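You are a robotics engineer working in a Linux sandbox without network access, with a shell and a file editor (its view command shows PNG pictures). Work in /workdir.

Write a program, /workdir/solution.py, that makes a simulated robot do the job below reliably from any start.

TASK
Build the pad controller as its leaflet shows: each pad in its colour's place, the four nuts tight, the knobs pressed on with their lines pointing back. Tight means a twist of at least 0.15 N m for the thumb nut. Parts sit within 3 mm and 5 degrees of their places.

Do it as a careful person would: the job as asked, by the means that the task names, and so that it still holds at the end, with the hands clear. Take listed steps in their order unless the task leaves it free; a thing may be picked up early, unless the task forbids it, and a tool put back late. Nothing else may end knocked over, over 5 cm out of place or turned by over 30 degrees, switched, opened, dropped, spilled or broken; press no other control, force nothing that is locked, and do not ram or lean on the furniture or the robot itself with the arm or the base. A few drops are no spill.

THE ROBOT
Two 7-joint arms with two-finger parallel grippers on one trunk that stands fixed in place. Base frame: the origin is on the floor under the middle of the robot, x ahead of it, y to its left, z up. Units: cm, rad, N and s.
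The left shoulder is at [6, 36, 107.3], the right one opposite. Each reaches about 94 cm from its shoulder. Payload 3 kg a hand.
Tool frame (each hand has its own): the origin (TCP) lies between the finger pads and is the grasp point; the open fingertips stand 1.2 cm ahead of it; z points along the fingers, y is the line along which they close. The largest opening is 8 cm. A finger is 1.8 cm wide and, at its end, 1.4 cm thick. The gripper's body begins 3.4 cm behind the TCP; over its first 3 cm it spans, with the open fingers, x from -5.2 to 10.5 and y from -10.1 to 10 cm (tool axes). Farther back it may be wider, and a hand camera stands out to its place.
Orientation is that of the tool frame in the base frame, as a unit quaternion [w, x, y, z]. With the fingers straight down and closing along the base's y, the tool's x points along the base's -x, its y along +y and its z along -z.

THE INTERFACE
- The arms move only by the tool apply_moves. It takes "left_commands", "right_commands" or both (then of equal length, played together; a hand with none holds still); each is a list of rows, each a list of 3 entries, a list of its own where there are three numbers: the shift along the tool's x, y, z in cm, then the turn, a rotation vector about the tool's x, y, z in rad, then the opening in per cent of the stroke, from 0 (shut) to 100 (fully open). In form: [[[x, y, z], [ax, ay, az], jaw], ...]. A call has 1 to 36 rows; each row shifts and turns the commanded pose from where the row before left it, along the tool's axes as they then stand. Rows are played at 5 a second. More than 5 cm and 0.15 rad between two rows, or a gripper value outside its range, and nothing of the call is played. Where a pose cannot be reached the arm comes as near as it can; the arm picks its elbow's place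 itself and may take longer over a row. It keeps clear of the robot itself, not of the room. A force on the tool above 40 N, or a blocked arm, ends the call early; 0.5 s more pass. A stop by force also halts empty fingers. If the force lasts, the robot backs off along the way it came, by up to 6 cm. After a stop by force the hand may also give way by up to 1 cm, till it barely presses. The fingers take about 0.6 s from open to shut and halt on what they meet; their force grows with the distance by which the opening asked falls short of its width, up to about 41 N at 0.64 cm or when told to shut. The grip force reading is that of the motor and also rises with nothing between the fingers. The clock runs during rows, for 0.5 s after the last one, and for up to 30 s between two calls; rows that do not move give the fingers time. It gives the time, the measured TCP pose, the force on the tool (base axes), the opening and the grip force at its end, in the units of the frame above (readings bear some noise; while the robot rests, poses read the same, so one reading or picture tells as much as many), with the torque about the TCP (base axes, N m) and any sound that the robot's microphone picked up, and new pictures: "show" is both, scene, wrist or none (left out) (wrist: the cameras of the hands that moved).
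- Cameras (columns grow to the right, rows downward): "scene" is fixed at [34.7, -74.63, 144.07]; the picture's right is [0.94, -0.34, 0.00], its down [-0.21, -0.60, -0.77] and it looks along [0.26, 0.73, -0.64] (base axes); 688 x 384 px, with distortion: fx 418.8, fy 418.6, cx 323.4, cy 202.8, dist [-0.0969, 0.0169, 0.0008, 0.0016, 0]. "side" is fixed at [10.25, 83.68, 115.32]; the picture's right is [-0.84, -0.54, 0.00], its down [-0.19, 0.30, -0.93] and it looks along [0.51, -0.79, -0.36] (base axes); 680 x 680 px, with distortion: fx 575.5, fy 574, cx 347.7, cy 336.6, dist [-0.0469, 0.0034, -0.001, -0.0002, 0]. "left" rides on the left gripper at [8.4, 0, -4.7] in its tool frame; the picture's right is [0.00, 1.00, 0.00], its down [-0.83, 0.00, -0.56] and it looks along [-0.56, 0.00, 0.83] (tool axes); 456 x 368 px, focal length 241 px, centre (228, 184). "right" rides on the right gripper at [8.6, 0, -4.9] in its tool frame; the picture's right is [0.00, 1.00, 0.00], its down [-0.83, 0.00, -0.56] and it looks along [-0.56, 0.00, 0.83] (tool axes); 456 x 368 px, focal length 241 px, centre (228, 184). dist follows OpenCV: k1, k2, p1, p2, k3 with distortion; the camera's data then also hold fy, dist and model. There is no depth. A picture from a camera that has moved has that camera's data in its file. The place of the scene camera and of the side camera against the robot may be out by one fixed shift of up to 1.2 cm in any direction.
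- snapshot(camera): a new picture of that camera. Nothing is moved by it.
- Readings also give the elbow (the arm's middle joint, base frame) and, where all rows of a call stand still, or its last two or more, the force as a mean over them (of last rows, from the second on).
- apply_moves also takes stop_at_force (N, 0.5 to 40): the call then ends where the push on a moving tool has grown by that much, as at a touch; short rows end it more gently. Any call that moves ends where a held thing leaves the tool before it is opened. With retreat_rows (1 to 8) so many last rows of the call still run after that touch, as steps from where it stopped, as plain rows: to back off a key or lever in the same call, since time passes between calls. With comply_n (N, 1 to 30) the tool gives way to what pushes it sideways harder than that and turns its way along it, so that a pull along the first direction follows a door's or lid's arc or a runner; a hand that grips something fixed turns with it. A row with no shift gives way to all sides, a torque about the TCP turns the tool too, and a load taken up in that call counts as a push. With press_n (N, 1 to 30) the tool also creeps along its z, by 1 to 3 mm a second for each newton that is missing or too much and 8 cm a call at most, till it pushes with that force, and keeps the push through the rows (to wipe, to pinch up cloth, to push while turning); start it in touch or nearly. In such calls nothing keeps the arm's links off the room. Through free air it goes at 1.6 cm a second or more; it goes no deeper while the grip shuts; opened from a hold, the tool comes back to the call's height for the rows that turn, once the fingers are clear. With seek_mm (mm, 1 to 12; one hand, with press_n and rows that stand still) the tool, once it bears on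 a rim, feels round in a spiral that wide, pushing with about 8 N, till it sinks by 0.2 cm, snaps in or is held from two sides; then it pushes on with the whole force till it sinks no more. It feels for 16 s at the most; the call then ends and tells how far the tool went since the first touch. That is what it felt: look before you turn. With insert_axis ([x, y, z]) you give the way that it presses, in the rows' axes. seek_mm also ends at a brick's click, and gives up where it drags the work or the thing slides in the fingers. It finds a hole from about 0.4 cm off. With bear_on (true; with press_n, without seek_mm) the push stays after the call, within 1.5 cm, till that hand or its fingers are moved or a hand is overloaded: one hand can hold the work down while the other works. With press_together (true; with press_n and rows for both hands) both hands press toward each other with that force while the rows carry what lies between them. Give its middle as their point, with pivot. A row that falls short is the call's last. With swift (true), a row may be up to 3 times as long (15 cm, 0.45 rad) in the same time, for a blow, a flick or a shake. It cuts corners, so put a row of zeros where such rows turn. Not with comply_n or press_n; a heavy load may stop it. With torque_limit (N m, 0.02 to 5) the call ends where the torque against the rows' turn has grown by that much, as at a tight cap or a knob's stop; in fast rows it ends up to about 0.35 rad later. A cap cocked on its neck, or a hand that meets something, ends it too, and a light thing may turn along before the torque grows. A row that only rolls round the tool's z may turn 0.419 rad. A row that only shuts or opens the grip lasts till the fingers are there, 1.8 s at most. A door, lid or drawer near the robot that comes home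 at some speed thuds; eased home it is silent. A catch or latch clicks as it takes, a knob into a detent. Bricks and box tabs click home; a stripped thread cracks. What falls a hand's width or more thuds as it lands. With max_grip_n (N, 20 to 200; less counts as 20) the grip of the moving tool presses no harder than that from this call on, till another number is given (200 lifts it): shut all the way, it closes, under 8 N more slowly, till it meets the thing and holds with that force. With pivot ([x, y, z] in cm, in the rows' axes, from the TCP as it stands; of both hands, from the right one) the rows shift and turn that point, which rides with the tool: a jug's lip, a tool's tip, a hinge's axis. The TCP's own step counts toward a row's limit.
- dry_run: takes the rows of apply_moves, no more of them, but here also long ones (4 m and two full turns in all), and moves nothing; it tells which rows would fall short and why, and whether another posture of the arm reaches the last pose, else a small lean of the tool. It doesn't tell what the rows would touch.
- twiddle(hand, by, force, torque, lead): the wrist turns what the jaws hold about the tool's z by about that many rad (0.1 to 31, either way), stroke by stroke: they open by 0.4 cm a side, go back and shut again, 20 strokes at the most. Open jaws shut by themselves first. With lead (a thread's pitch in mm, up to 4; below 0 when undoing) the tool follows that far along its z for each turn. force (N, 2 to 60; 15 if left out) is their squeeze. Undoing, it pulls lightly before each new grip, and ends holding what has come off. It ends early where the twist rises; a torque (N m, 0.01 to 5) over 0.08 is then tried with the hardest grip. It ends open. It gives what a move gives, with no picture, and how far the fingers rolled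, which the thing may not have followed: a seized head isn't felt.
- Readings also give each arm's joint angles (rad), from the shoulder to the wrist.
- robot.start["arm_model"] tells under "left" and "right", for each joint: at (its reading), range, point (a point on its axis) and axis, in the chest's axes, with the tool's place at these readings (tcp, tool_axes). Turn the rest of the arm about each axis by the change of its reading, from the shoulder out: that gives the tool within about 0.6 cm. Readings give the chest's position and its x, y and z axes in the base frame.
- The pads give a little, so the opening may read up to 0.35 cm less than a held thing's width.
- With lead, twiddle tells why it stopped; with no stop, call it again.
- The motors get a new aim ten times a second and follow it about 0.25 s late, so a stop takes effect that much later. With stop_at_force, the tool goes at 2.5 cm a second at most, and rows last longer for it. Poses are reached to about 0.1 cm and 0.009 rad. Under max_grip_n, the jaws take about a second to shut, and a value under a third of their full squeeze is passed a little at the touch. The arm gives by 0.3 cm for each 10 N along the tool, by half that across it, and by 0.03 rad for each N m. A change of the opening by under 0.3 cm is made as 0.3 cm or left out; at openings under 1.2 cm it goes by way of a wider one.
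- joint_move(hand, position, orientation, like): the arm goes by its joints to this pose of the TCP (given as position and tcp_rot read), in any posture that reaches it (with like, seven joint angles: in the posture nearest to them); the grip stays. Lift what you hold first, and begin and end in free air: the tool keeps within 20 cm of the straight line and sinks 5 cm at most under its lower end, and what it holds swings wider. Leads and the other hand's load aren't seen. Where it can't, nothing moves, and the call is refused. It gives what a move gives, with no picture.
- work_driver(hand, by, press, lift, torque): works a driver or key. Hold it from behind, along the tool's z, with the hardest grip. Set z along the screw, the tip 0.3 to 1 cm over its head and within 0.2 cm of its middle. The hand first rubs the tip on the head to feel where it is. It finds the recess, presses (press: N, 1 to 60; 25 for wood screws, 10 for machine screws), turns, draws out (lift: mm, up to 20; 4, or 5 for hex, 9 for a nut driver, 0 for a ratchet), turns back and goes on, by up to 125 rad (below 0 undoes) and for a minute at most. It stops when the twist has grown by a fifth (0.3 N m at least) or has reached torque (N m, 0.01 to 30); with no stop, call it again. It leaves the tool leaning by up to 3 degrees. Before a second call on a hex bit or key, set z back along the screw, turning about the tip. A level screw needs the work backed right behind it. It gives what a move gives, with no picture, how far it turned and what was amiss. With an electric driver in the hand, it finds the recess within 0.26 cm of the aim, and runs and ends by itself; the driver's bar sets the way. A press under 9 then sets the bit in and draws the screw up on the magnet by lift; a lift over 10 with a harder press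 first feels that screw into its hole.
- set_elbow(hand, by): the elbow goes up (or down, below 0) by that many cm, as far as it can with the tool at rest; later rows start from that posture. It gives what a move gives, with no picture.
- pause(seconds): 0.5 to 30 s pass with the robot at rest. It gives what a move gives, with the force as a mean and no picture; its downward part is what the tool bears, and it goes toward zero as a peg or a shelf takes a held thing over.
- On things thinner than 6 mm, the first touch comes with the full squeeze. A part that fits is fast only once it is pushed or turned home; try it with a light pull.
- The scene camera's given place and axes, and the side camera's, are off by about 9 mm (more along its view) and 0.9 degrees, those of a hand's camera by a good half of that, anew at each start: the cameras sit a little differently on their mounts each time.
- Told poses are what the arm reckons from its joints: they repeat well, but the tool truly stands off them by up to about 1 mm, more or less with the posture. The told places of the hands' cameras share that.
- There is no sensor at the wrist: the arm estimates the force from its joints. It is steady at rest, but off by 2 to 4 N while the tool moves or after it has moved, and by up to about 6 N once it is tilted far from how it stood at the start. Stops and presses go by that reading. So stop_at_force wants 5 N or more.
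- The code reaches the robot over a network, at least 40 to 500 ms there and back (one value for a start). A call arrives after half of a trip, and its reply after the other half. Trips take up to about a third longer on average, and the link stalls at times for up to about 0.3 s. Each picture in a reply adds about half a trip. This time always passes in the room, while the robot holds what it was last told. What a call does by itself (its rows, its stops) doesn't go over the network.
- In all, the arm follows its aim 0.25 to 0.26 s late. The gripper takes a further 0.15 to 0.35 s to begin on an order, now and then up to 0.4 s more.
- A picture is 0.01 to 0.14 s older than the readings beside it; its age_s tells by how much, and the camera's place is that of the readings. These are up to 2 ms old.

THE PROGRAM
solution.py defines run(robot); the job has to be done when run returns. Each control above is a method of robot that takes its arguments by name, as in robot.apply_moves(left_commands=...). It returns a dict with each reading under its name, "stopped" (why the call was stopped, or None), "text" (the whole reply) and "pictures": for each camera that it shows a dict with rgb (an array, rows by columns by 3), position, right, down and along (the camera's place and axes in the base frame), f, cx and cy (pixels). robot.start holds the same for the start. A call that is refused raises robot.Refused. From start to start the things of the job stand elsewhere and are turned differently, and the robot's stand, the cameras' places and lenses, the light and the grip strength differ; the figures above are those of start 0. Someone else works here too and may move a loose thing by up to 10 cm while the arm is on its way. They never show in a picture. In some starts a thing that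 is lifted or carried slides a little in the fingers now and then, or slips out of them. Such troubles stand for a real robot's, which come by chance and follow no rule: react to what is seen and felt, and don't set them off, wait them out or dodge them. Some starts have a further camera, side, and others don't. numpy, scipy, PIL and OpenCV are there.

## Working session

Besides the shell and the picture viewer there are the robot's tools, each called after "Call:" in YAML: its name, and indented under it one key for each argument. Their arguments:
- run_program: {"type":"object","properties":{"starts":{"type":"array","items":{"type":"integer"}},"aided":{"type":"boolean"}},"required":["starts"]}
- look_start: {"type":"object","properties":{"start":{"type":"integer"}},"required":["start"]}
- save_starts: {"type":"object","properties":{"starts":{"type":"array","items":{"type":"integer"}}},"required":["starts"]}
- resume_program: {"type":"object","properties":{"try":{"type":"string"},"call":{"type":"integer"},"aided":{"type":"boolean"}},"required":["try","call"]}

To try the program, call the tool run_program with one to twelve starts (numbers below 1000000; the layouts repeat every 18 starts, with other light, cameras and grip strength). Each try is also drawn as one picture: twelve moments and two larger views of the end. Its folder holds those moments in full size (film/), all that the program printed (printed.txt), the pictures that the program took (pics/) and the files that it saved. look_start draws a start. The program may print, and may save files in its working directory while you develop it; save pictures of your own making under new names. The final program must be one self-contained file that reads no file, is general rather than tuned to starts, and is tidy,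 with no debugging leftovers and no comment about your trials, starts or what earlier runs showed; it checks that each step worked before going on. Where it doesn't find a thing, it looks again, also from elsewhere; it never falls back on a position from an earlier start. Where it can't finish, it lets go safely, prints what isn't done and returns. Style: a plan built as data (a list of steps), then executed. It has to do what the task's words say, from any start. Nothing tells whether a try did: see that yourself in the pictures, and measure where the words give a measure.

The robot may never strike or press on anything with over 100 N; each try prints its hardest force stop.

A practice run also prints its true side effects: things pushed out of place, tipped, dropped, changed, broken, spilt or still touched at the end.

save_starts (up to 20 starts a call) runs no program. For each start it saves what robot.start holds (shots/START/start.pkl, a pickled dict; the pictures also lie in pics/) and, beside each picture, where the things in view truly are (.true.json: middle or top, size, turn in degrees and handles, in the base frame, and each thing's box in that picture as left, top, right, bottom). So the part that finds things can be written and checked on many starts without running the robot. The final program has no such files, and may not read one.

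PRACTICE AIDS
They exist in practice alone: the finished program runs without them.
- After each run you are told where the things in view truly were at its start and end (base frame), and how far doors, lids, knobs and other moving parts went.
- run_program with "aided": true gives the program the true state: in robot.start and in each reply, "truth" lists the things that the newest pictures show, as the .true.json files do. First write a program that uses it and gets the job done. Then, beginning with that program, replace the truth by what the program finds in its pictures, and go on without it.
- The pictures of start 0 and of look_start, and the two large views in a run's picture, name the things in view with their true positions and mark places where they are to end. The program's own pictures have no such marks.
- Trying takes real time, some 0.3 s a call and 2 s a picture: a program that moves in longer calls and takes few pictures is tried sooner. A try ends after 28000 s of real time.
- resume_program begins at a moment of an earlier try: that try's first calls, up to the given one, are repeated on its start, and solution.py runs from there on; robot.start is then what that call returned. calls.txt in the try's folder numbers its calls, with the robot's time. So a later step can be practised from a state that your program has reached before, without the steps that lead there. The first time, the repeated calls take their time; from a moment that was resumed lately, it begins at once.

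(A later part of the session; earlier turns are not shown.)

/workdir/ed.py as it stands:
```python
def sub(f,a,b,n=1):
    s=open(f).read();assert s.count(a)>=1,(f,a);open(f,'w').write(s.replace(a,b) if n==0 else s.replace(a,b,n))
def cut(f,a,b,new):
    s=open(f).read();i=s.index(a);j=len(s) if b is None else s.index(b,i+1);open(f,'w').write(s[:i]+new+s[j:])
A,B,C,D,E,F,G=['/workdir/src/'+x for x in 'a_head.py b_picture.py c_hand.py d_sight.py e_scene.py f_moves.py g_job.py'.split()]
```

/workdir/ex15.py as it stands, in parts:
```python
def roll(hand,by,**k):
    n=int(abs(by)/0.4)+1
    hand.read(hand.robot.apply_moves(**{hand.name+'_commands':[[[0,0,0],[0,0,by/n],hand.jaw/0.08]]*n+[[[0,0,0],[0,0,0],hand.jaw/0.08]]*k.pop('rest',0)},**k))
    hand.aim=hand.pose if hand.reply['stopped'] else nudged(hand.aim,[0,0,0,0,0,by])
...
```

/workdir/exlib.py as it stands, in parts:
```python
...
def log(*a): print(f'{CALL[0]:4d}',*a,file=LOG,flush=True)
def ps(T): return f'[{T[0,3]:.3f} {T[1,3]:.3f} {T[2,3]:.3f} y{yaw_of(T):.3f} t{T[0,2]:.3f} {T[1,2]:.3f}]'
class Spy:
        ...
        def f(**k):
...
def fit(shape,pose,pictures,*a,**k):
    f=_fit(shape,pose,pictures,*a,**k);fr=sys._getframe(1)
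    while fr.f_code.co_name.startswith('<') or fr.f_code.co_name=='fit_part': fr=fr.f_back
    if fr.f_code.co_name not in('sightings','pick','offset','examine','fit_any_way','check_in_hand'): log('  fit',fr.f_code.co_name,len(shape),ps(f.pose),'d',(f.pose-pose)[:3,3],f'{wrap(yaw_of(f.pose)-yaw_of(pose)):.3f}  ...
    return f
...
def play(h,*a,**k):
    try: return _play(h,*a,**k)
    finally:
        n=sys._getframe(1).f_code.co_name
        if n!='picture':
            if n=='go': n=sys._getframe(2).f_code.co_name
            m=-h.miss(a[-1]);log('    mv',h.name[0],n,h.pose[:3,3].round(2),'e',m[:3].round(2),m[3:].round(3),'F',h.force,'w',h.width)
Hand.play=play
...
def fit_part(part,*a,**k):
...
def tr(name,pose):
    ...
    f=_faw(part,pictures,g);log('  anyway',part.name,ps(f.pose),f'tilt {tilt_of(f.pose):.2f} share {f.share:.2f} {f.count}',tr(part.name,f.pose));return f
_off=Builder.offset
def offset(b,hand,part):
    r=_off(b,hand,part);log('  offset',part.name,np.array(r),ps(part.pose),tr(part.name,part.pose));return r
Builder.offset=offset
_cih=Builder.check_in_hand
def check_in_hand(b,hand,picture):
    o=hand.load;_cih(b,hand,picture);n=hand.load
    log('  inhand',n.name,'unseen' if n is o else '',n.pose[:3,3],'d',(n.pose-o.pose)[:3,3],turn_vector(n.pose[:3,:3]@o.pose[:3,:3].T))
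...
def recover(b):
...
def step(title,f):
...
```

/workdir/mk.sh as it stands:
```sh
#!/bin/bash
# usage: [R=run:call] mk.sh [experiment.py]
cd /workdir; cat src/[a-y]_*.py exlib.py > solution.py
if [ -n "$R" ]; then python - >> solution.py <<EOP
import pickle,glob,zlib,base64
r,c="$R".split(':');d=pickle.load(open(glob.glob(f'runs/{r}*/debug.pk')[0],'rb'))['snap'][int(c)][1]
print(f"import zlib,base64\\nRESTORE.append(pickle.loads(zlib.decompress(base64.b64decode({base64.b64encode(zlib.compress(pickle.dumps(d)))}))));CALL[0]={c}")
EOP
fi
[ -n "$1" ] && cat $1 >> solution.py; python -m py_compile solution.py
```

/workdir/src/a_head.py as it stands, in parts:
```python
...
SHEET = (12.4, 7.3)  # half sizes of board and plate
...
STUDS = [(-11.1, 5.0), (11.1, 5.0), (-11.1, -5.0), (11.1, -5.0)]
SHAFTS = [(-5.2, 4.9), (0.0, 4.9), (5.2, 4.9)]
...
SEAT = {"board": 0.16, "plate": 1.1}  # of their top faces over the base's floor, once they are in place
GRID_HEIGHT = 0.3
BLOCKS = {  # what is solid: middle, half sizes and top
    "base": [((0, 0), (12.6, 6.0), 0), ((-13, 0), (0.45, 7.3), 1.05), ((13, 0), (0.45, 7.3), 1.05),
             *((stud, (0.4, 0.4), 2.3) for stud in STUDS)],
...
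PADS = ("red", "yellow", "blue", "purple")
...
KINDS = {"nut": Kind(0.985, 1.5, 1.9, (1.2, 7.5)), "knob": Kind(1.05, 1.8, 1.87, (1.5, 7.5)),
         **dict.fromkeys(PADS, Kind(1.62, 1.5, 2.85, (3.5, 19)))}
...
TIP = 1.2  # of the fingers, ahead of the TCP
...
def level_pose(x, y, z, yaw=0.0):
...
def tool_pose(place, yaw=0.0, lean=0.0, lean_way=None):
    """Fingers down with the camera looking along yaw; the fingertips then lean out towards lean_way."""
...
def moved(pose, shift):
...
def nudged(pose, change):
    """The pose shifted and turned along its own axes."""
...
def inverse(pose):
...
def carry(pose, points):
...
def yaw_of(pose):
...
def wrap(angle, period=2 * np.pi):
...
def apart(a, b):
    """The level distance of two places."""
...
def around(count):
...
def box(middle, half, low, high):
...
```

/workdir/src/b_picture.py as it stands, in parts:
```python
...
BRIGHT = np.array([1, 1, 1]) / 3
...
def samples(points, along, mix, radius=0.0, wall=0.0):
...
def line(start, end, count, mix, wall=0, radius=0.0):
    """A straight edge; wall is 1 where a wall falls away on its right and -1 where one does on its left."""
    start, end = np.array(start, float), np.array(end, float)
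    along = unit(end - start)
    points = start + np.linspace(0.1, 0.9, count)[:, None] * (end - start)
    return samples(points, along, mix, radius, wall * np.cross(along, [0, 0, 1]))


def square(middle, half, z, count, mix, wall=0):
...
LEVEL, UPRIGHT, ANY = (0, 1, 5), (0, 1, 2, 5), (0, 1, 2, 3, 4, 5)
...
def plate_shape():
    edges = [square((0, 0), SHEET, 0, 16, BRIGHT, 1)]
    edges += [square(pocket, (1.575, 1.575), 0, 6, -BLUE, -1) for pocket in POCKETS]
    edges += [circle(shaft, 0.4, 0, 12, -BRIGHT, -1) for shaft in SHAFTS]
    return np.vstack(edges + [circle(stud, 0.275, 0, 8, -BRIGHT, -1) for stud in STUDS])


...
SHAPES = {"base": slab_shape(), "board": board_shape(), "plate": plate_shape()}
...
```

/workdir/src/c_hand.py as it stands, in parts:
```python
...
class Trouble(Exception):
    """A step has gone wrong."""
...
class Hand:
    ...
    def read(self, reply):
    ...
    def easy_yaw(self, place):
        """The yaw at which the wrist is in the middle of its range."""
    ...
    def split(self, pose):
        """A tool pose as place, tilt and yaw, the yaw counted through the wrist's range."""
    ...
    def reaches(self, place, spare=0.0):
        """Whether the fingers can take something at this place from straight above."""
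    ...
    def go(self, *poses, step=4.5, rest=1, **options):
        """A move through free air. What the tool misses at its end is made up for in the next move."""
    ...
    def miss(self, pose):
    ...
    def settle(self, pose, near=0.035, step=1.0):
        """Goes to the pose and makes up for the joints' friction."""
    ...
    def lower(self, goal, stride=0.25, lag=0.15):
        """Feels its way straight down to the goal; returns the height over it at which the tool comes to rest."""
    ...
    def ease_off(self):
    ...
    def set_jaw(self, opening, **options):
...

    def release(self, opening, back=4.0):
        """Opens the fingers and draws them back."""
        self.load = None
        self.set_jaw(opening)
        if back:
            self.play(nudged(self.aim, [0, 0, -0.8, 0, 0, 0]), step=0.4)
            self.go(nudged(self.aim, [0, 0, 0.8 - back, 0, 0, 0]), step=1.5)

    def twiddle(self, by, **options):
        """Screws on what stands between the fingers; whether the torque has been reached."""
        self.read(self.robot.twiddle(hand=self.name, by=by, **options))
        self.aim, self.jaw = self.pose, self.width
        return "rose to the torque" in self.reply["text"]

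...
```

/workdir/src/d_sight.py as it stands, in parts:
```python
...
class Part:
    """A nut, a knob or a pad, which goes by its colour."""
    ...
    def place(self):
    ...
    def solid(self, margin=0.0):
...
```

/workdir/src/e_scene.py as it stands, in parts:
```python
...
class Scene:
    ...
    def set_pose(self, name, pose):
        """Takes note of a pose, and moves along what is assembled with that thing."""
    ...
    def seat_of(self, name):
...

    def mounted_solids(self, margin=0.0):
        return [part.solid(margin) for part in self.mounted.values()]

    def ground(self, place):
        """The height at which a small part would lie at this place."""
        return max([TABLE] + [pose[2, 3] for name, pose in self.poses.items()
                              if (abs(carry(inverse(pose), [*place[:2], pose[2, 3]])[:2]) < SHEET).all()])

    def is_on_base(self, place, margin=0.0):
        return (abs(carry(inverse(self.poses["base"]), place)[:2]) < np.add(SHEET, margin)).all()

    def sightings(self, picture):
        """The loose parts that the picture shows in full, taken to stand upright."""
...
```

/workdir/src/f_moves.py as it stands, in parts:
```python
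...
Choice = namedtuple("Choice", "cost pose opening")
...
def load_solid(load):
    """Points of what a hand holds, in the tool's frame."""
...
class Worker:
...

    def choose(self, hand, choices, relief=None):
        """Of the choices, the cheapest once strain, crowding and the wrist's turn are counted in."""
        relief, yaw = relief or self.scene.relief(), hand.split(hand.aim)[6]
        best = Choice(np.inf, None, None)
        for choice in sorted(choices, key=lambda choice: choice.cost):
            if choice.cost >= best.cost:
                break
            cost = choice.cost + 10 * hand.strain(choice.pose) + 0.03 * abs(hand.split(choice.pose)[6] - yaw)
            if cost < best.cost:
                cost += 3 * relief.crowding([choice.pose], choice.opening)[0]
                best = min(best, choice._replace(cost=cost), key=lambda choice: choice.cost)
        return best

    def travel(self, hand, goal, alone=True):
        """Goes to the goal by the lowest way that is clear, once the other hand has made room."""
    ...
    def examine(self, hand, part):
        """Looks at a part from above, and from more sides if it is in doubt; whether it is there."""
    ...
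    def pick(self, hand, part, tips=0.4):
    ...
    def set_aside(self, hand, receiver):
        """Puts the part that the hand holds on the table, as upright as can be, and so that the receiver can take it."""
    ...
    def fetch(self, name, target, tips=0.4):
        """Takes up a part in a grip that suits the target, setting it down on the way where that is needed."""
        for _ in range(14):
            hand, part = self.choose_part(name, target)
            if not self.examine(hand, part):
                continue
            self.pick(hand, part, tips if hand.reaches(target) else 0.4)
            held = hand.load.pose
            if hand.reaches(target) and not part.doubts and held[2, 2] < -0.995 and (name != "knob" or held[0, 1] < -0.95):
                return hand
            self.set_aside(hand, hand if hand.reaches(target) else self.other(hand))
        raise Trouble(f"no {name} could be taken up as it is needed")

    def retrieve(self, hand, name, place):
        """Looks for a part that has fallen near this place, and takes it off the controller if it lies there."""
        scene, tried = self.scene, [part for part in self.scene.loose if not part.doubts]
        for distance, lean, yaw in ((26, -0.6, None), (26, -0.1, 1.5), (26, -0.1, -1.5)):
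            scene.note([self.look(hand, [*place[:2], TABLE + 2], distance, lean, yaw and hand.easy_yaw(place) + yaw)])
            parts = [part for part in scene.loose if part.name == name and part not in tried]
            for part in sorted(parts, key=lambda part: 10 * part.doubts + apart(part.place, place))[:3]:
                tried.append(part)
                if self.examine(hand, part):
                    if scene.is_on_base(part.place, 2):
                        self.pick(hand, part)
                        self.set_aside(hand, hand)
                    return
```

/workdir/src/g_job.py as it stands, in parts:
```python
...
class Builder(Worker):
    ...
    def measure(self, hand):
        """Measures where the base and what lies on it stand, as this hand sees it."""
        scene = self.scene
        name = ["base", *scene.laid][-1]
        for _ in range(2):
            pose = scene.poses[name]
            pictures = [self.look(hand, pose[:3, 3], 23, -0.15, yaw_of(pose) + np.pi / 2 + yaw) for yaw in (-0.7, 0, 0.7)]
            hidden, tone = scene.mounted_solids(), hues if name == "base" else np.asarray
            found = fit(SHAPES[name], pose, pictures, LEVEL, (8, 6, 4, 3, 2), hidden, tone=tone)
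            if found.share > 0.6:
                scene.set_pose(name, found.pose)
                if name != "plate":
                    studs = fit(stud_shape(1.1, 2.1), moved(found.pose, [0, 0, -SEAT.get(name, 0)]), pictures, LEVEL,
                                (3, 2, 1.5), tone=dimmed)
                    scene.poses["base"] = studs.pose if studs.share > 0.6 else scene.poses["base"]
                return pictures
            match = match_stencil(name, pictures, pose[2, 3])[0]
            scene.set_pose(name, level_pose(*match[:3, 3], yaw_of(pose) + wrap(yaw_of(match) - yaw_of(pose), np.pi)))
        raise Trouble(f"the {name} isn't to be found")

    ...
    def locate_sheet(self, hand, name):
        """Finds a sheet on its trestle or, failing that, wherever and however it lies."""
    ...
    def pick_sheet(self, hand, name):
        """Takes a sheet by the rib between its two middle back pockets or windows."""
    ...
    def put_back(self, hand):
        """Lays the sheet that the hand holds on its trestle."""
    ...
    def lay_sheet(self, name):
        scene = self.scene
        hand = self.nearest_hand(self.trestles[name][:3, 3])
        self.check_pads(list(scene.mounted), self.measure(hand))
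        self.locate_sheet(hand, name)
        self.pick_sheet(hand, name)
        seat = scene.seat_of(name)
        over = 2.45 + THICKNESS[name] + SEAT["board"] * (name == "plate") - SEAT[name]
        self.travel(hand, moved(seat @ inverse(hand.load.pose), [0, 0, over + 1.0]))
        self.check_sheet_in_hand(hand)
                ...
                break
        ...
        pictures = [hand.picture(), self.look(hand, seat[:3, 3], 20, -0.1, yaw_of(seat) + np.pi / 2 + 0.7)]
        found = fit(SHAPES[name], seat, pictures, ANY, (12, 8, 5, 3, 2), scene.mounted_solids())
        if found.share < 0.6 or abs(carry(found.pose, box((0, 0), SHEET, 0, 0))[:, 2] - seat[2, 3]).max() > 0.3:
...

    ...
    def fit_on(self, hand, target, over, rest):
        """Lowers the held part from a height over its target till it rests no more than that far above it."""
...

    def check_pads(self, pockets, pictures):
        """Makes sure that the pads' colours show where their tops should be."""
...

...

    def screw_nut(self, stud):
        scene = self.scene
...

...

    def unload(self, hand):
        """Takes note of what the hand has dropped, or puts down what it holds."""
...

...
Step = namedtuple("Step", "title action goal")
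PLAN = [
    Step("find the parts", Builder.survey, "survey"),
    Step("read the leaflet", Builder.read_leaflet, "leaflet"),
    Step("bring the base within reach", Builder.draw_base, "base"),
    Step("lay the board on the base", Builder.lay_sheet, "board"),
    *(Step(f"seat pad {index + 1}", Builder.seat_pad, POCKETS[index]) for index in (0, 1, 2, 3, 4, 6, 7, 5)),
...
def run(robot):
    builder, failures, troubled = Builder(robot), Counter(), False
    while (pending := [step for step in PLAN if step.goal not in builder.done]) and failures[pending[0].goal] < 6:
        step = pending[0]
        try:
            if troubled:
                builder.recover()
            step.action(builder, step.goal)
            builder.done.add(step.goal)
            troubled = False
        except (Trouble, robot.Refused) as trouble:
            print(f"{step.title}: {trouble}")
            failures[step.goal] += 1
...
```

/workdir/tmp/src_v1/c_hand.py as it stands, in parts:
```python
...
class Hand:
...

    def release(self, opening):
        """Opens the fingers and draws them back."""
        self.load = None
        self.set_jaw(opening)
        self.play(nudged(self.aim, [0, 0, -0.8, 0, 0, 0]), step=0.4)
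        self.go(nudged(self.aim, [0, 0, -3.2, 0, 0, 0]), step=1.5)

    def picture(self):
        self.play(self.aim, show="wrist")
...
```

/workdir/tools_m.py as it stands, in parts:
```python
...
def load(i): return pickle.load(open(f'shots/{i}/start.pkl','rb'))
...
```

```bash
cd /workdir; python - <<'E'
from ed import *
sub(B,"""    return samples(points, along, mix, radius, wall * np.cross""","""    return samples(points, along, mix, radius, wall * np.cross""")
sub(B,"    points = start + np.linspace(0.1, 0.9, count)[:, None] * (end - start)","    points = start + np.linspace(0.6, count - 0.6, count)[:, None] / count * (end - start)")
sub(B,"edges = [square((0, 0), SHEET, 0, 16, BRIGHT, 1)]","edges = [square((0, 0), SHEET, 0, 36, BRIGHT, 1)]")
sub(E,'''    def mounted_solids(self, margin=0.0):
        return [part.solid(margin) for part in self.mounted.values()]
''','''    def mounted_solids(self, margin=0.0):
        return [part.solid(margin) for part in self.mounted.values()]

    def solids_on(self, name):
        """The parts that stand on a sheet and may hide its edges."""
        return [part.solid() for part in self.mounted.values() if (part.name in PADS) == (name == "board")]

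    def pin_under(self, part):
        """The stud that a nut stands on, or the shaft that a knob stands on."""
        spots = {"nut": STUDS, "knob": SHAFTS}.get(part.name, []) if "plate" in self.laid and part.upright else []
        return next((spot for spot in spots if apart(carry(self.poses["plate"], [*spot, 0]), part.place) < 0.6), None)
''')
sub(F,'''                if self.examine(hand, part):
                    if scene.is_on_base(part.place, 2):
                        self.pick(hand, part)
                        self.set_aside(hand, hand)
                    return
''','''                if not self.examine(hand, part):
                    continue
                if spot := scene.pin_under(part):
                    scene.loose.remove(part)
                    scene.mounted[spot] = Part(name, part.pose)
                elif scene.is_on_base(part.place, 2):
                    self.pick(hand, part)
                    self.set_aside(hand, hand)
                return
''')
sub(G,"hidden, tone = scene.mounted_solids(), hues","hidden, tone = scene.solids_on(name), hues")
cut(G,'''        found = fit(SHAPES[name], seat, pictures, ANY, (12''',"    def check_in_hand(",'''        found = fit(SHAPES[name], seat, pictures, ANY, (12, 8, 5, 3, 2))
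        if found.share < 0.6 or not self.accept_sheet(name, found.pose):
            raise Trouble(f"the {name} doesn't lie flat on the base")

    def accept_sheet(self, name, pose):
        """Takes a sheet as laid if, at this pose, it lies flat in its seat."""
        seat, rim = self.scene.seat_of(name), box((0, 0), SHEET, 0, 0)
        if (abs(carry(pose, rim) - carry(seat, rim)) > [1.5, 1.5, 0.3]).any():
            return False
        self.scene.poses[name] = level_pose(*pose[:2, 3], seat[2, 3], yaw_of(pose))
        self.scene.laid.append(name)
        self.stray.discard(name)
        self.done.add(name)
        return True

    def bring_over(self, hand, spot, height, yaws):
        """Holds the part over its spot on the top sheet; returns the pose that the part is to have there."""
        scene, name = self.scene, self.scene.laid[-1]
        poses = [scene.poses[name] @ level_pose(*spot, 0, yaw) @ inverse(hand.load.pose) for yaw in yaws]
        pose = self.choose(hand, [Choice(0, pose, hand.width + 0.3) for pose in poses]).pose
        target = inverse(scene.poses[name]) @ pose @ hand.load.pose
        self.travel(hand, moved(pose, [0, 0, height]))
        picture = hand.picture()
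        self.check_in_hand(hand, picture)
        hidden = [carry(picture.tool, load_solid(hand.load)), *scene.solids_on(name)]
        found = fit(SHAPES[name], scene.poses[name], [picture], UPRIGHT, (8, 6, 4, 3, 2), hidden)
        if found.share < 0.5 or abs(found.pose[2, 3] - scene.poses[name][2, 3]) > 0.3:
            raise Trouble(f"the {name} isn't where it was")
        scene.set_pose(name, found.pose)
        return found.pose @ target

''')
cut(G,"    def offset(","    def check_pads(",'''    def inspect(self, hand, spot):
        """Looks at the nut or knob on a spot from two sides; returns how high it stands over the plate."""
        scene, part = self.scene, self.scene.mounted[spot]
        plate, easy, pictures = scene.poses["plate"], hand.easy_yaw(part.place), []
        hand.jaw = 4.0
        for turned in sorted((-1.5, 1.5), key=lambda turned: abs(easy + turned - hand.split(hand.aim)[6])):
            self.travel(hand, tool_pose(carry(plate, [*spot, 6]), easy + turned))
            pictures.append(hand.picture())
        starts = [Part(part.name, plate @ level_pose(*spot, rise)) for rise in (0, 0.5)]
        found = max((fit_part(start, pictures, (8, 6, 4, 3, 2), UPRIGHT) for start in starts), key=lambda found: found.count)
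        if found.share < 0.45 or scene.pin_under(Part(part.name, found.pose)) != spot:
            self.fallen.append(scene.mounted.pop(spot))
            raise Trouble(f"the {part.name} isn't in its place")
        part.pose = found.pose
        return found.pose[2, 3] - plate[2, 3]

''')
cut(G,"    def screw_nut(","    def unload(",'''    def stroke(self, hand, place, by, grip):
        """Takes the nut whose foot is at this place afresh, and turns it on; the fingers slip once it is tight."""
        pose = tool_pose(place + [0, 0, 0.45 + TIP], hand.easy_yaw(place) + by / 2)
        hand.set_jaw(2.6)
        hand.roll(hand.split(hand.aim)[6] - hand.split(pose)[6])
        hand.go(pose, step=0.8)
        hand.set_jaw(0, max_grip_n=grip)
        if abs(hand.width - KINDS["nut"].width) > 0.25:
            hand.release(2.6)
            raise Trouble("the fingers didn't close on the nut")
        hand.roll(by)

    def screw_nut(self, stud):
        scene = self.scene
        seat = carry(scene.poses["plate"], [*stud, 0])
        if stud not in scene.mounted:
            hand = self.fetch("nut", seat)
            nut = Part("nut", self.bring_over(hand, stud, 2.6, around(24)))
            self.fit_on(hand, nut.pose, 1.45, 0.75)
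            scene.mounted[stud] = nut
            hand.release(2.8)
        hand = self.hand_for(seat)
        rise = self.inspect(hand, stud)
        seat[:2] = scene.mounted[stud].place[:2]
        for height in np.arange(np.clip(rise, 0.03, 0.55), 0, -PITCH * 4.6 / (2 * np.pi)):
            self.stroke(hand, seat + [0, 0, height], 4.6, 20)
        hand.set_jaw(2.6, max_grip_n=200)
        tight = any(hand.twiddle(12, lead=10 * PITCH, torque=0.17) for _ in range(2))
        self.stroke(hand, seat, 1.6, 38)
        hand.release(2.8)
        if self.inspect(hand, stud) > 0.25 or not tight:
            raise Trouble("the nut isn't tight")

    def press_knob(self, shaft):
        scene = self.scene
        hand = self.fetch("knob", carry(scene.poses["plate"], [*shaft, 0]), 0.5)
        knob = Part("knob", moved(self.bring_over(hand, shaft, 2.8, [0]), [0, 0, 0.13]))
        self.fit_on(hand, knob.pose, 1.6, 0.4)
        hand.lower(moved(knob.pose @ inverse(hand.load.pose), [0, 0, -1.6]), lag=1.15)
        hand.ease_off()
        scene.mounted[shaft] = knob
        hand.release(3.0)
        self.inspect(hand, shaft)

''')
sub(G,'''            self.locate_sheet(hand, name)
            self.pick_sheet(hand, name)
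            self.put_back(hand)
''','''            self.locate_sheet(hand, name)
            if not self.accept_sheet(name, self.scene.poses[name]):
                self.pick_sheet(hand, name)
                self.put_back(hand)
''')
sub(G,'''            if troubled:
                builder.recover()
            step.action(builder, step.goal)
            builder.done.add(step.goal)
            troubled = False
''','''            if troubled:
                builder.recover()
            else:
                step.action(builder, step.goal)
                builder.done.add(step.goal)
            troubled = False
''')
sub(G,"failures[pending[0].goal] < 6","failures[pending[0].goal] < 8")
sub(F,'''    def choose(self, hand, choices''','''    def hand_for(self, place):
        """Of the hands that reach a place, the one that is nearer to it now."""
        return min(self.hands, key=lambda hand: 200 * (not hand.reaches(place)) + apart(hand.pose[:3, 3], place))

    def choose(self, hand, choices''')
sub(C,'''    def twiddle(''','''    def roll(self, by):
        """Turns the tool briskly about its own axis, clockwise as seen from the wrist."""
        count = int(abs(by) / 0.4) + 1
        self.read(self.robot.apply_moves(**{f"{self.name}_commands": [[[0, 0, 0], [0, 0, by / count], self.jaw / 0.08]] * count}))
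        self.aim = nudged(self.aim, [0, 0, 0, 0, 0, by])
        if self.reply["stopped"] or abs(self.miss(self.aim)[5]) > 0.1:
            self.aim = self.pose
            raise Trouble(f"the {self.name} wrist didn't turn as far as it should")

    def twiddle(''')
cut(C,"    def release(","    def roll(",'''    def release(self, opening):
        """Opens the fingers and draws them back."""
        self.load = None
        self.set_jaw(opening)
        self.play(nudged(self.aim, [0, 0, -0.8, 0, 0, 0]), step=0.4)
        self.go(nudged(self.aim, [0, 0, -3.2, 0, 0, 0]), step=1.5)

''')
sub(A,"GRID_HEIGHT = 0.3\n","GRID_HEIGHT = 0.3\nPITCH = 0.08  # of the studs' thread\n")
cut('exlib.py',"_off=Builder.offset","_cih=Builder","""_off=Builder.inspect
def inspect(b,hand,spot):
    r=_off(b,hand,spot);part=b.scene.mounted[spot];log('  inspect',part.name,f'{r:.3f}',ps(part.pose),f"askew {np.degrees(wrap(yaw_of(part.pose)-yaw_of(b.scene.poses['plate']))):.1f}",tr(part.name,part.pose));return r
Builder.inspect=inspect
""")
sub('exlib.py',"'sightings','pick','offset','examine'","'sightings','pick','examine'")
sub('exlib.py',"f'  fit'" if False else "len(shape),ps(f.pose)","'' if callable(shape) else len(shape),ps(f.pose)")
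sub('exlib.py',"'w',h.width)","'w',h.width,'g',h.reply[h.name+'_gripper_force'])")
E
cat > ex16.py <<'E'
def layout(b):
    t=[t for t in b.hands[0].robot.start['truth'] if 'plate' in t['name']][0]['centre']
    return {(58.9,-39.1):2,(64.1,-26.6):3,(55.9,-27.9):13,(64.0,-30.0):1,(67.0,-17.6):0,(66.6,-24.1):10,(67.5,-22.0):12}.get(tuple(t[:2]))
def knob_test(b,shaft):
    b.press_knob(shaft)
    hand=min(b.hands,key=lambda h:h.pose[2,3]);k=b.scene.mounted[shaft];i=SHAFTS.index(shaft)
    if i==0: return
    g=tool_pose([*k.pose[:2,3],76.83+0.5+TIP],yaw_of(k.pose)+np.pi/2);hand.jaw=3
    b.travel(hand,moved(g,[0,0,3]));hand.settle(g);hand.set_jaw(0,max_grip_n=200)
    for n in range(4):
        hand.play(nudged(hand.aim,[0,0,0,0,0,0.08]) if i==1 else moved(hand.aim,[0,0,0.2]),rest=3,show='wrist')
        log('KT',i,n,hand.reply[hand.name+'_torque'],hand.force,hand.miss(hand.aim).round(3),tr('knob',k.pose))
    hand.release(3)
    b.inspect(hand,shaft)
PLAN[:]=[Step(t,step(t,knob_test) if 'knob' in t else f,a) for t,f,a in PLAN if 'seat pad' not in t and t[-5:] not in('nut 2','nut 3')]
E
./mk.sh ex16.py
```

```text
(no output)
```

Call:
run_program:
  starts: [0,1,3,13]
  aided: true

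```text
start 0: the program ran to its end; ended at 1715 s after 736 calls; force stops 0; side effects: none; picture: runs/030_start0/film.png
truly, at the start (base frame, cm): pad circuit board middle [68.9, 32.8, 77.3], turned 7.0 degrees; face plate middle [67.0, -17.6, 76.1], turned 176.0 degrees; yellow drum pad middle [61.4, 3.8, 74.7], turned -79.0 degrees; purple drum pad middle [57.6, 12.1, 74.7], turned 33.0 degrees; purple drum pad middle [48.4, -8.2, 74.7], turned -61.0 degrees; blue drum pad middle [50.4, 7.8, 74.7], turned 64.0 degrees; red drum pad middle [51.0, 20.0, 74.7], turned -24.0 degrees; yellow drum pad middle [55.3, 1.3, 74.7], turned 98.0 degrees; red drum pad middle [58.7, -4.8, 74.7], turned -67.0 degrees; blue drum pad middle [57.4, 19.2, 74.7], turned 117.0 degrees; thumb nut middle [59.3, -33.3, 74.7], turned -135.0 degrees; thumb nut middle [65.3, -38.4, 74.7], turned 54.0 degrees; thumb nut middle [53.2, -37.6, 74.7], turned 56.0 degrees; thumb nut middle [71.3, -30.8, 74.7], turned 43.0 degrees; black knob middle [55.3, 44.5, 74.9], turned -83.0 degrees; black knob middle [68.8, 46.0, 74.9], turned -67.0 degrees
truly, at the end (base frame, cm): pad circuit board middle [68.0, 8.0, 76.9], turned -89.0 degrees; face plate middle [68.0, 8.0, 76.6], turned -89.0 degrees; yellow drum pad middle [52.2, 26.7, 74.7], turned -75.0 degrees; purple drum pad middle [55.5, 18.9, 74.7], turned -59.0 degrees; purple drum pad middle [48.4, -8.2, 74.7], turned -61.0 degrees; blue drum pad middle [50.4, 7.8, 74.7], turned 64.0 degrees; red drum pad middle [51.0, 20.0, 74.7], turned -24.0 degrees; yellow drum pad middle [55.3, 1.3, 74.7], turned 98.0 degrees; red drum pad middle [49.7, -14.6, 74.7], turned -74.0 degrees; blue drum pad middle [53.7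, 13.7, 74.7], turned 121.0 degrees; thumb nut middle [72.9, 19.2, 77.5], turned 172.0 degrees; thumb nut middle [63.1, -3.2, 77.5], turned 39.0 degrees; thumb nut middle [53.2, -37.6, 74.7], turned 56.0 degrees; thumb nut middle [47.3, -17.8, 74.7], turned 102.0 degrees; black knob middle [72.9, 8.1, 77.7], turned -91.0 degrees; black knob middle [72.9, 13.3, 77.7], turned -91.0 degrees
bring the base within reach: the purple isn't as it was seen
tighten nut 1: the nut has slipped out of the fingers
tighten nut 1: the right hand didn't get where it was sent
tighten nut 1: the right hand didn't get where it was sent
press on knob 3: the knob has slipped out of the fingers
press on knob 3: the fingers met something beside the knob
press on knob 3: the fingers met something beside the knob
press on knob 3: the fingers met something beside the knob
press on knob 3: the fingers met something beside the knob
press on knob 3: the fingers met something beside the knob
press on knob 3: the knob isn't as it was seen
press on knob 3: the knob isn't as it was seen
Not done: press on knob 3
calls 736 pics 155 sim 1715.2 real 1240 cpu 43

start 1: the program ran to its end; ended at 1188 s after 568 calls; force stops 1, the hardest at 68 N; side effects: none; picture: runs/030_start1/film.png
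truly, at the start (base frame, cm): pad circuit board middle [67.0, 18.3, 77.3], turned 4.0 degrees; face plate middle [64.0, -30.0, 76.1], turned -179.0 degrees; yellow drum pad middle [57.1, -10.6, 74.7], turned -99.0 degrees; purple drum pad middle [45.9, 17.8, 74.7], turned 109.0 degrees; purple drum pad middle [46.5, -14.5, 74.7], turned -59.0 degrees; blue drum pad middle [55.0, 5.0, 74.7], turned 43.0 degrees; red drum pad middle [43.6, -27.4, 74.7], turned 107.0 degrees; yellow drum pad middle [57.3, -4.6, 74.7], turned -98.0 degrees; red drum pad middle [53.2, -16.9, 74.7], turned -80.0 degrees; blue drum pad middle [45.4, -0.6, 74.7], turned -125.0 degrees; thumb nut middle [48.9, -41.5, 74.7], turned 145.0 degrees; thumb nut middle [48.2, -36.7, 74.7], turned -108.0 degrees; thumb nut middle [55.6, -41.3, 74.7], turned -66.0 degrees; thumb nut middle [81.2, -31.8, 74.7], turned -96.0 degrees; black knob middle [48.6, 27.8, 74.9], turned -33.0 degrees; black knob middle [53.4, 33.0, 74.9], turned -138.0 degrees
truly, at the end (base frame, cm): pad circuit board middle [66.5, -6.7, 76.9], turned -89.0 degrees; face plate middle [66.5, -6.7, 76.6], turned -90.0 degrees; yellow drum pad middle [51.2, -8.4, 74.7], turned -105.0 degrees; purple drum pad middle [45.9, 17.8, 74.7], turned 109.0 degrees; purple drum pad middle [46.5, -14.5, 74.7], turned -59.0 degrees; blue drum pad middle [49.8, 8.7, 74.7], turned 45.0 degrees; red drum pad middle [43.6, -27.4, 74.7], turned 107.0 degrees; yellow drum pad middle [52.2, -0.9, 74.7], turned -105.0 degrees; red drum pad middle [53.2, -16.9, 74.7], turned -80.0 degrees; blue drum pad middle [45.4, -0.6, 74.7], turned -125.0 degrees; thumb nut middle [48.9, -41.5, 74.7], turned 145.0 degrees; thumb nut middle [61.6, -17.9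, 77.5], turned -134.0 degrees; thumb nut middle [55.6, -41.3, 74.7], turned -66.0 degrees; thumb nut middle [71.4, 4.4, 77.5], turned 173.0 degrees; black knob middle [71.4, -6.7, 77.7], turned -88.0 degrees; black knob middle [71.5, -11.9, 77.7], turned -89.0 degrees
press on knob 1: the left hand didn't get where it was sent
The controller is built.
calls 568 pics 87 sim 1188.2 real 1013 cpu 24

start 3: the program ran to its end; ended at 628 s after 308 calls; force stops 0; side effects: none; picture: runs/030_start3/film.png
truly, at the start (base frame, cm): pad circuit board middle [61.2, 21.0, 77.3], turned -2.0 degrees; face plate middle [64.1, -26.6, 76.1], turned -180.0 degrees; yellow drum pad middle [50.9, -7.9, 74.7], turned -106.0 degrees; purple drum pad middle [50.6, 9.3, 74.7], turned -130.0 degrees; purple drum pad middle [39.8, -16.3, 74.7], turned -81.0 degrees; blue drum pad middle [46.2, 3.0, 74.7], turned 166.0 degrees; red drum pad middle [39.8, 25.1, 74.7], turned 119.0 degrees; yellow drum pad middle [42.8, 31.6, 74.7], turned 12.0 degrees; red drum pad middle [46.5, -14.4, 74.7], turned 119.0 degrees; blue drum pad middle [43.8, 9.4, 74.7], turned 163.0 degrees; thumb nut middle [43.0, -24.8, 74.7], turned -95.0 degrees; thumb nut middle [76.7, -42.9, 74.7], turned 12.0 degrees; thumb nut middle [45.2, -20.2, 74.7], turned 147.0 degrees; thumb nut middle [56.2, -48.2, 74.7], turned 17.0 degrees; black knob middle [43.4, 37.9, 74.9], turned -45.0 degrees; black knob middle [56.5, 36.2, 74.9], turned -151.0 degrees
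truly, at the end (base frame, cm): pad circuit board middle [60.6, -2.0, 76.9], turned -89.0 degrees; face plate middle [60.6, -1.9, 76.6], turned -89.0 degrees; yellow drum pad middle [46.3, -3.7, 74.7], turned -105.0 degrees; purple drum pad middle [43.8, 16.2, 74.7], turned -136.0 degrees; purple drum pad middle [39.8, -16.3, 74.7], turned -81.0 degrees; blue drum pad middle [46.2, 3.0, 74.7], turned 166.0 degrees; red drum pad middle [39.8, 25.1, 74.7], turned 119.0 degrees; yellow drum pad middle [42.8, 31.6, 74.7], turned 12.0 degrees; red drum pad middle [46.5, -14.4, 74.7], turned 119.0 degrees; blue drum pad middle [43.8, 9.4, 74.7], turned 163.0 degrees; thumb nut middle [43.0, -24.8, 74.7], turned -95.0 degrees; thumb nut middle [76.7, -42.9, 74.7], turned 12.0 degrees; thumb nut middle [65.4, 9.2, 77.5], turned 91.0 degrees; thumb nut middle [54.4, -40.8, 74.7], turned 110.0 degrees; black knob middle [43.4, 37.9, 74.9], turned -45.0 degrees; black knob middle [56.5, 36.2, 74.9], turned -151.0 degrees
bring the base within reach: the yellow isn't as it was seen
tighten nut 4: the right hand didn't get where it was sent
tighten nut 4: the right hand didn't get where it was sent
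tighten nut 4: the right hand didn't get where it was sent
tighten nut 4: the right hand didn't get where it was sent
tighten nut 4: the right hand didn't get where it was sent
tighten nut 4: the right hand didn't get where it was sent
tighten nut 4: the right hand didn't get where it was sent
tighten nut 4: the right hand didn't get where it was sent
Not done: tighten nut 4; press on knob 1; press on knob 2; press on knob 3
calls 308 pics 58 sim 627.9 real 500 cpu 19

start 13: the program ran to its end; ended at 1308 s after 527 calls; force stops 0; side effects: none; picture: runs/030_start13/film.png
truly, at the start (base frame, cm): pad circuit board middle [58.1, 22.1, 77.3], turned -3.0 degrees; face plate middle [55.9, -27.9, 76.1], turned -179.0 degrees; yellow drum pad middle [41.4, 4.6, 74.7], turned 59.0 degrees; purple drum pad middle [39.8, 18.6, 74.7], turned 60.0 degrees; purple drum pad middle [38.2, -13.6, 74.7], turned 176.0 degrees; blue drum pad middle [51.1, 4.0, 74.7], turned -106.0 degrees; red drum pad middle [44.4, -10.7, 74.7], turned -112.0 degrees; yellow drum pad middle [51.2, -12.0, 74.7], turned -45.0 degrees; red drum pad middle [38.6, -20.4, 74.7], turned 54.0 degrees; blue drum pad middle [52.2, -3.2, 74.7], turned -69.0 degrees; thumb nut middle [56.1, -42.9, 74.7], turned 24.0 degrees; thumb nut middle [45.6, -49.1, 74.7], turned 104.0 degrees; thumb nut middle [58.2, -50.0, 74.7], turned -99.0 degrees; thumb nut middle [80.9, -19.5, 74.7], turned 167.0 degrees; black knob middle [41.6, 25.1, 74.9], turned 81.0 degrees; black knob middle [52.6, 35.9, 74.9], turned -128.0 degrees
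truly, at the end (base frame, cm): pad circuit board middle [58.5, -2.1, 76.9], turned -90.0 degrees; face plate middle [58.5, -2.1, 76.6], turned -90.0 degrees; yellow drum pad middle [41.4, 4.6, 74.7], turned 59.0 degrees; purple drum pad middle [39.8, 18.6, 74.7], turned 60.0 degrees; purple drum pad middle [38.2, -13.6, 74.7], turned 176.0 degrees; blue drum pad middle [44.3, -1.9, 74.7], turned -105.0 degrees; red drum pad middle [44.4, -10.7, 74.7], turned -112.0 degrees; yellow drum pad middle [45.0, -16.7, 74.7], turned -45.0 degrees; red drum pad middle [38.6, -20.4, 74.7], turned 54.0 degrees; blue drum pad middle [44.2, 10.7, 74.7], turned -76.0 degrees; thumb nut middle [63.5, 9.0, 77.5], turned -34.0 degrees; thumb nut middle [53.5, -13.2, 77.5], turned 95.0 degrees; thumb nut middle [58.2, -50.0, 74.7], turned -99.0 degrees; thumb nut middle [72.2, -20.3, 74.7], turned 168.0 degrees; black knob middle [63.4, 3.1, 77.7], turned -91.0 degrees; black knob middle [63.4, -7.3, 77.8], turned -92.0 degrees
tighten nut 1: the nut isn't as it was seen
The controller is built.
calls 527 pics 85 sim 1308.0 real 1156 cpu 24
```

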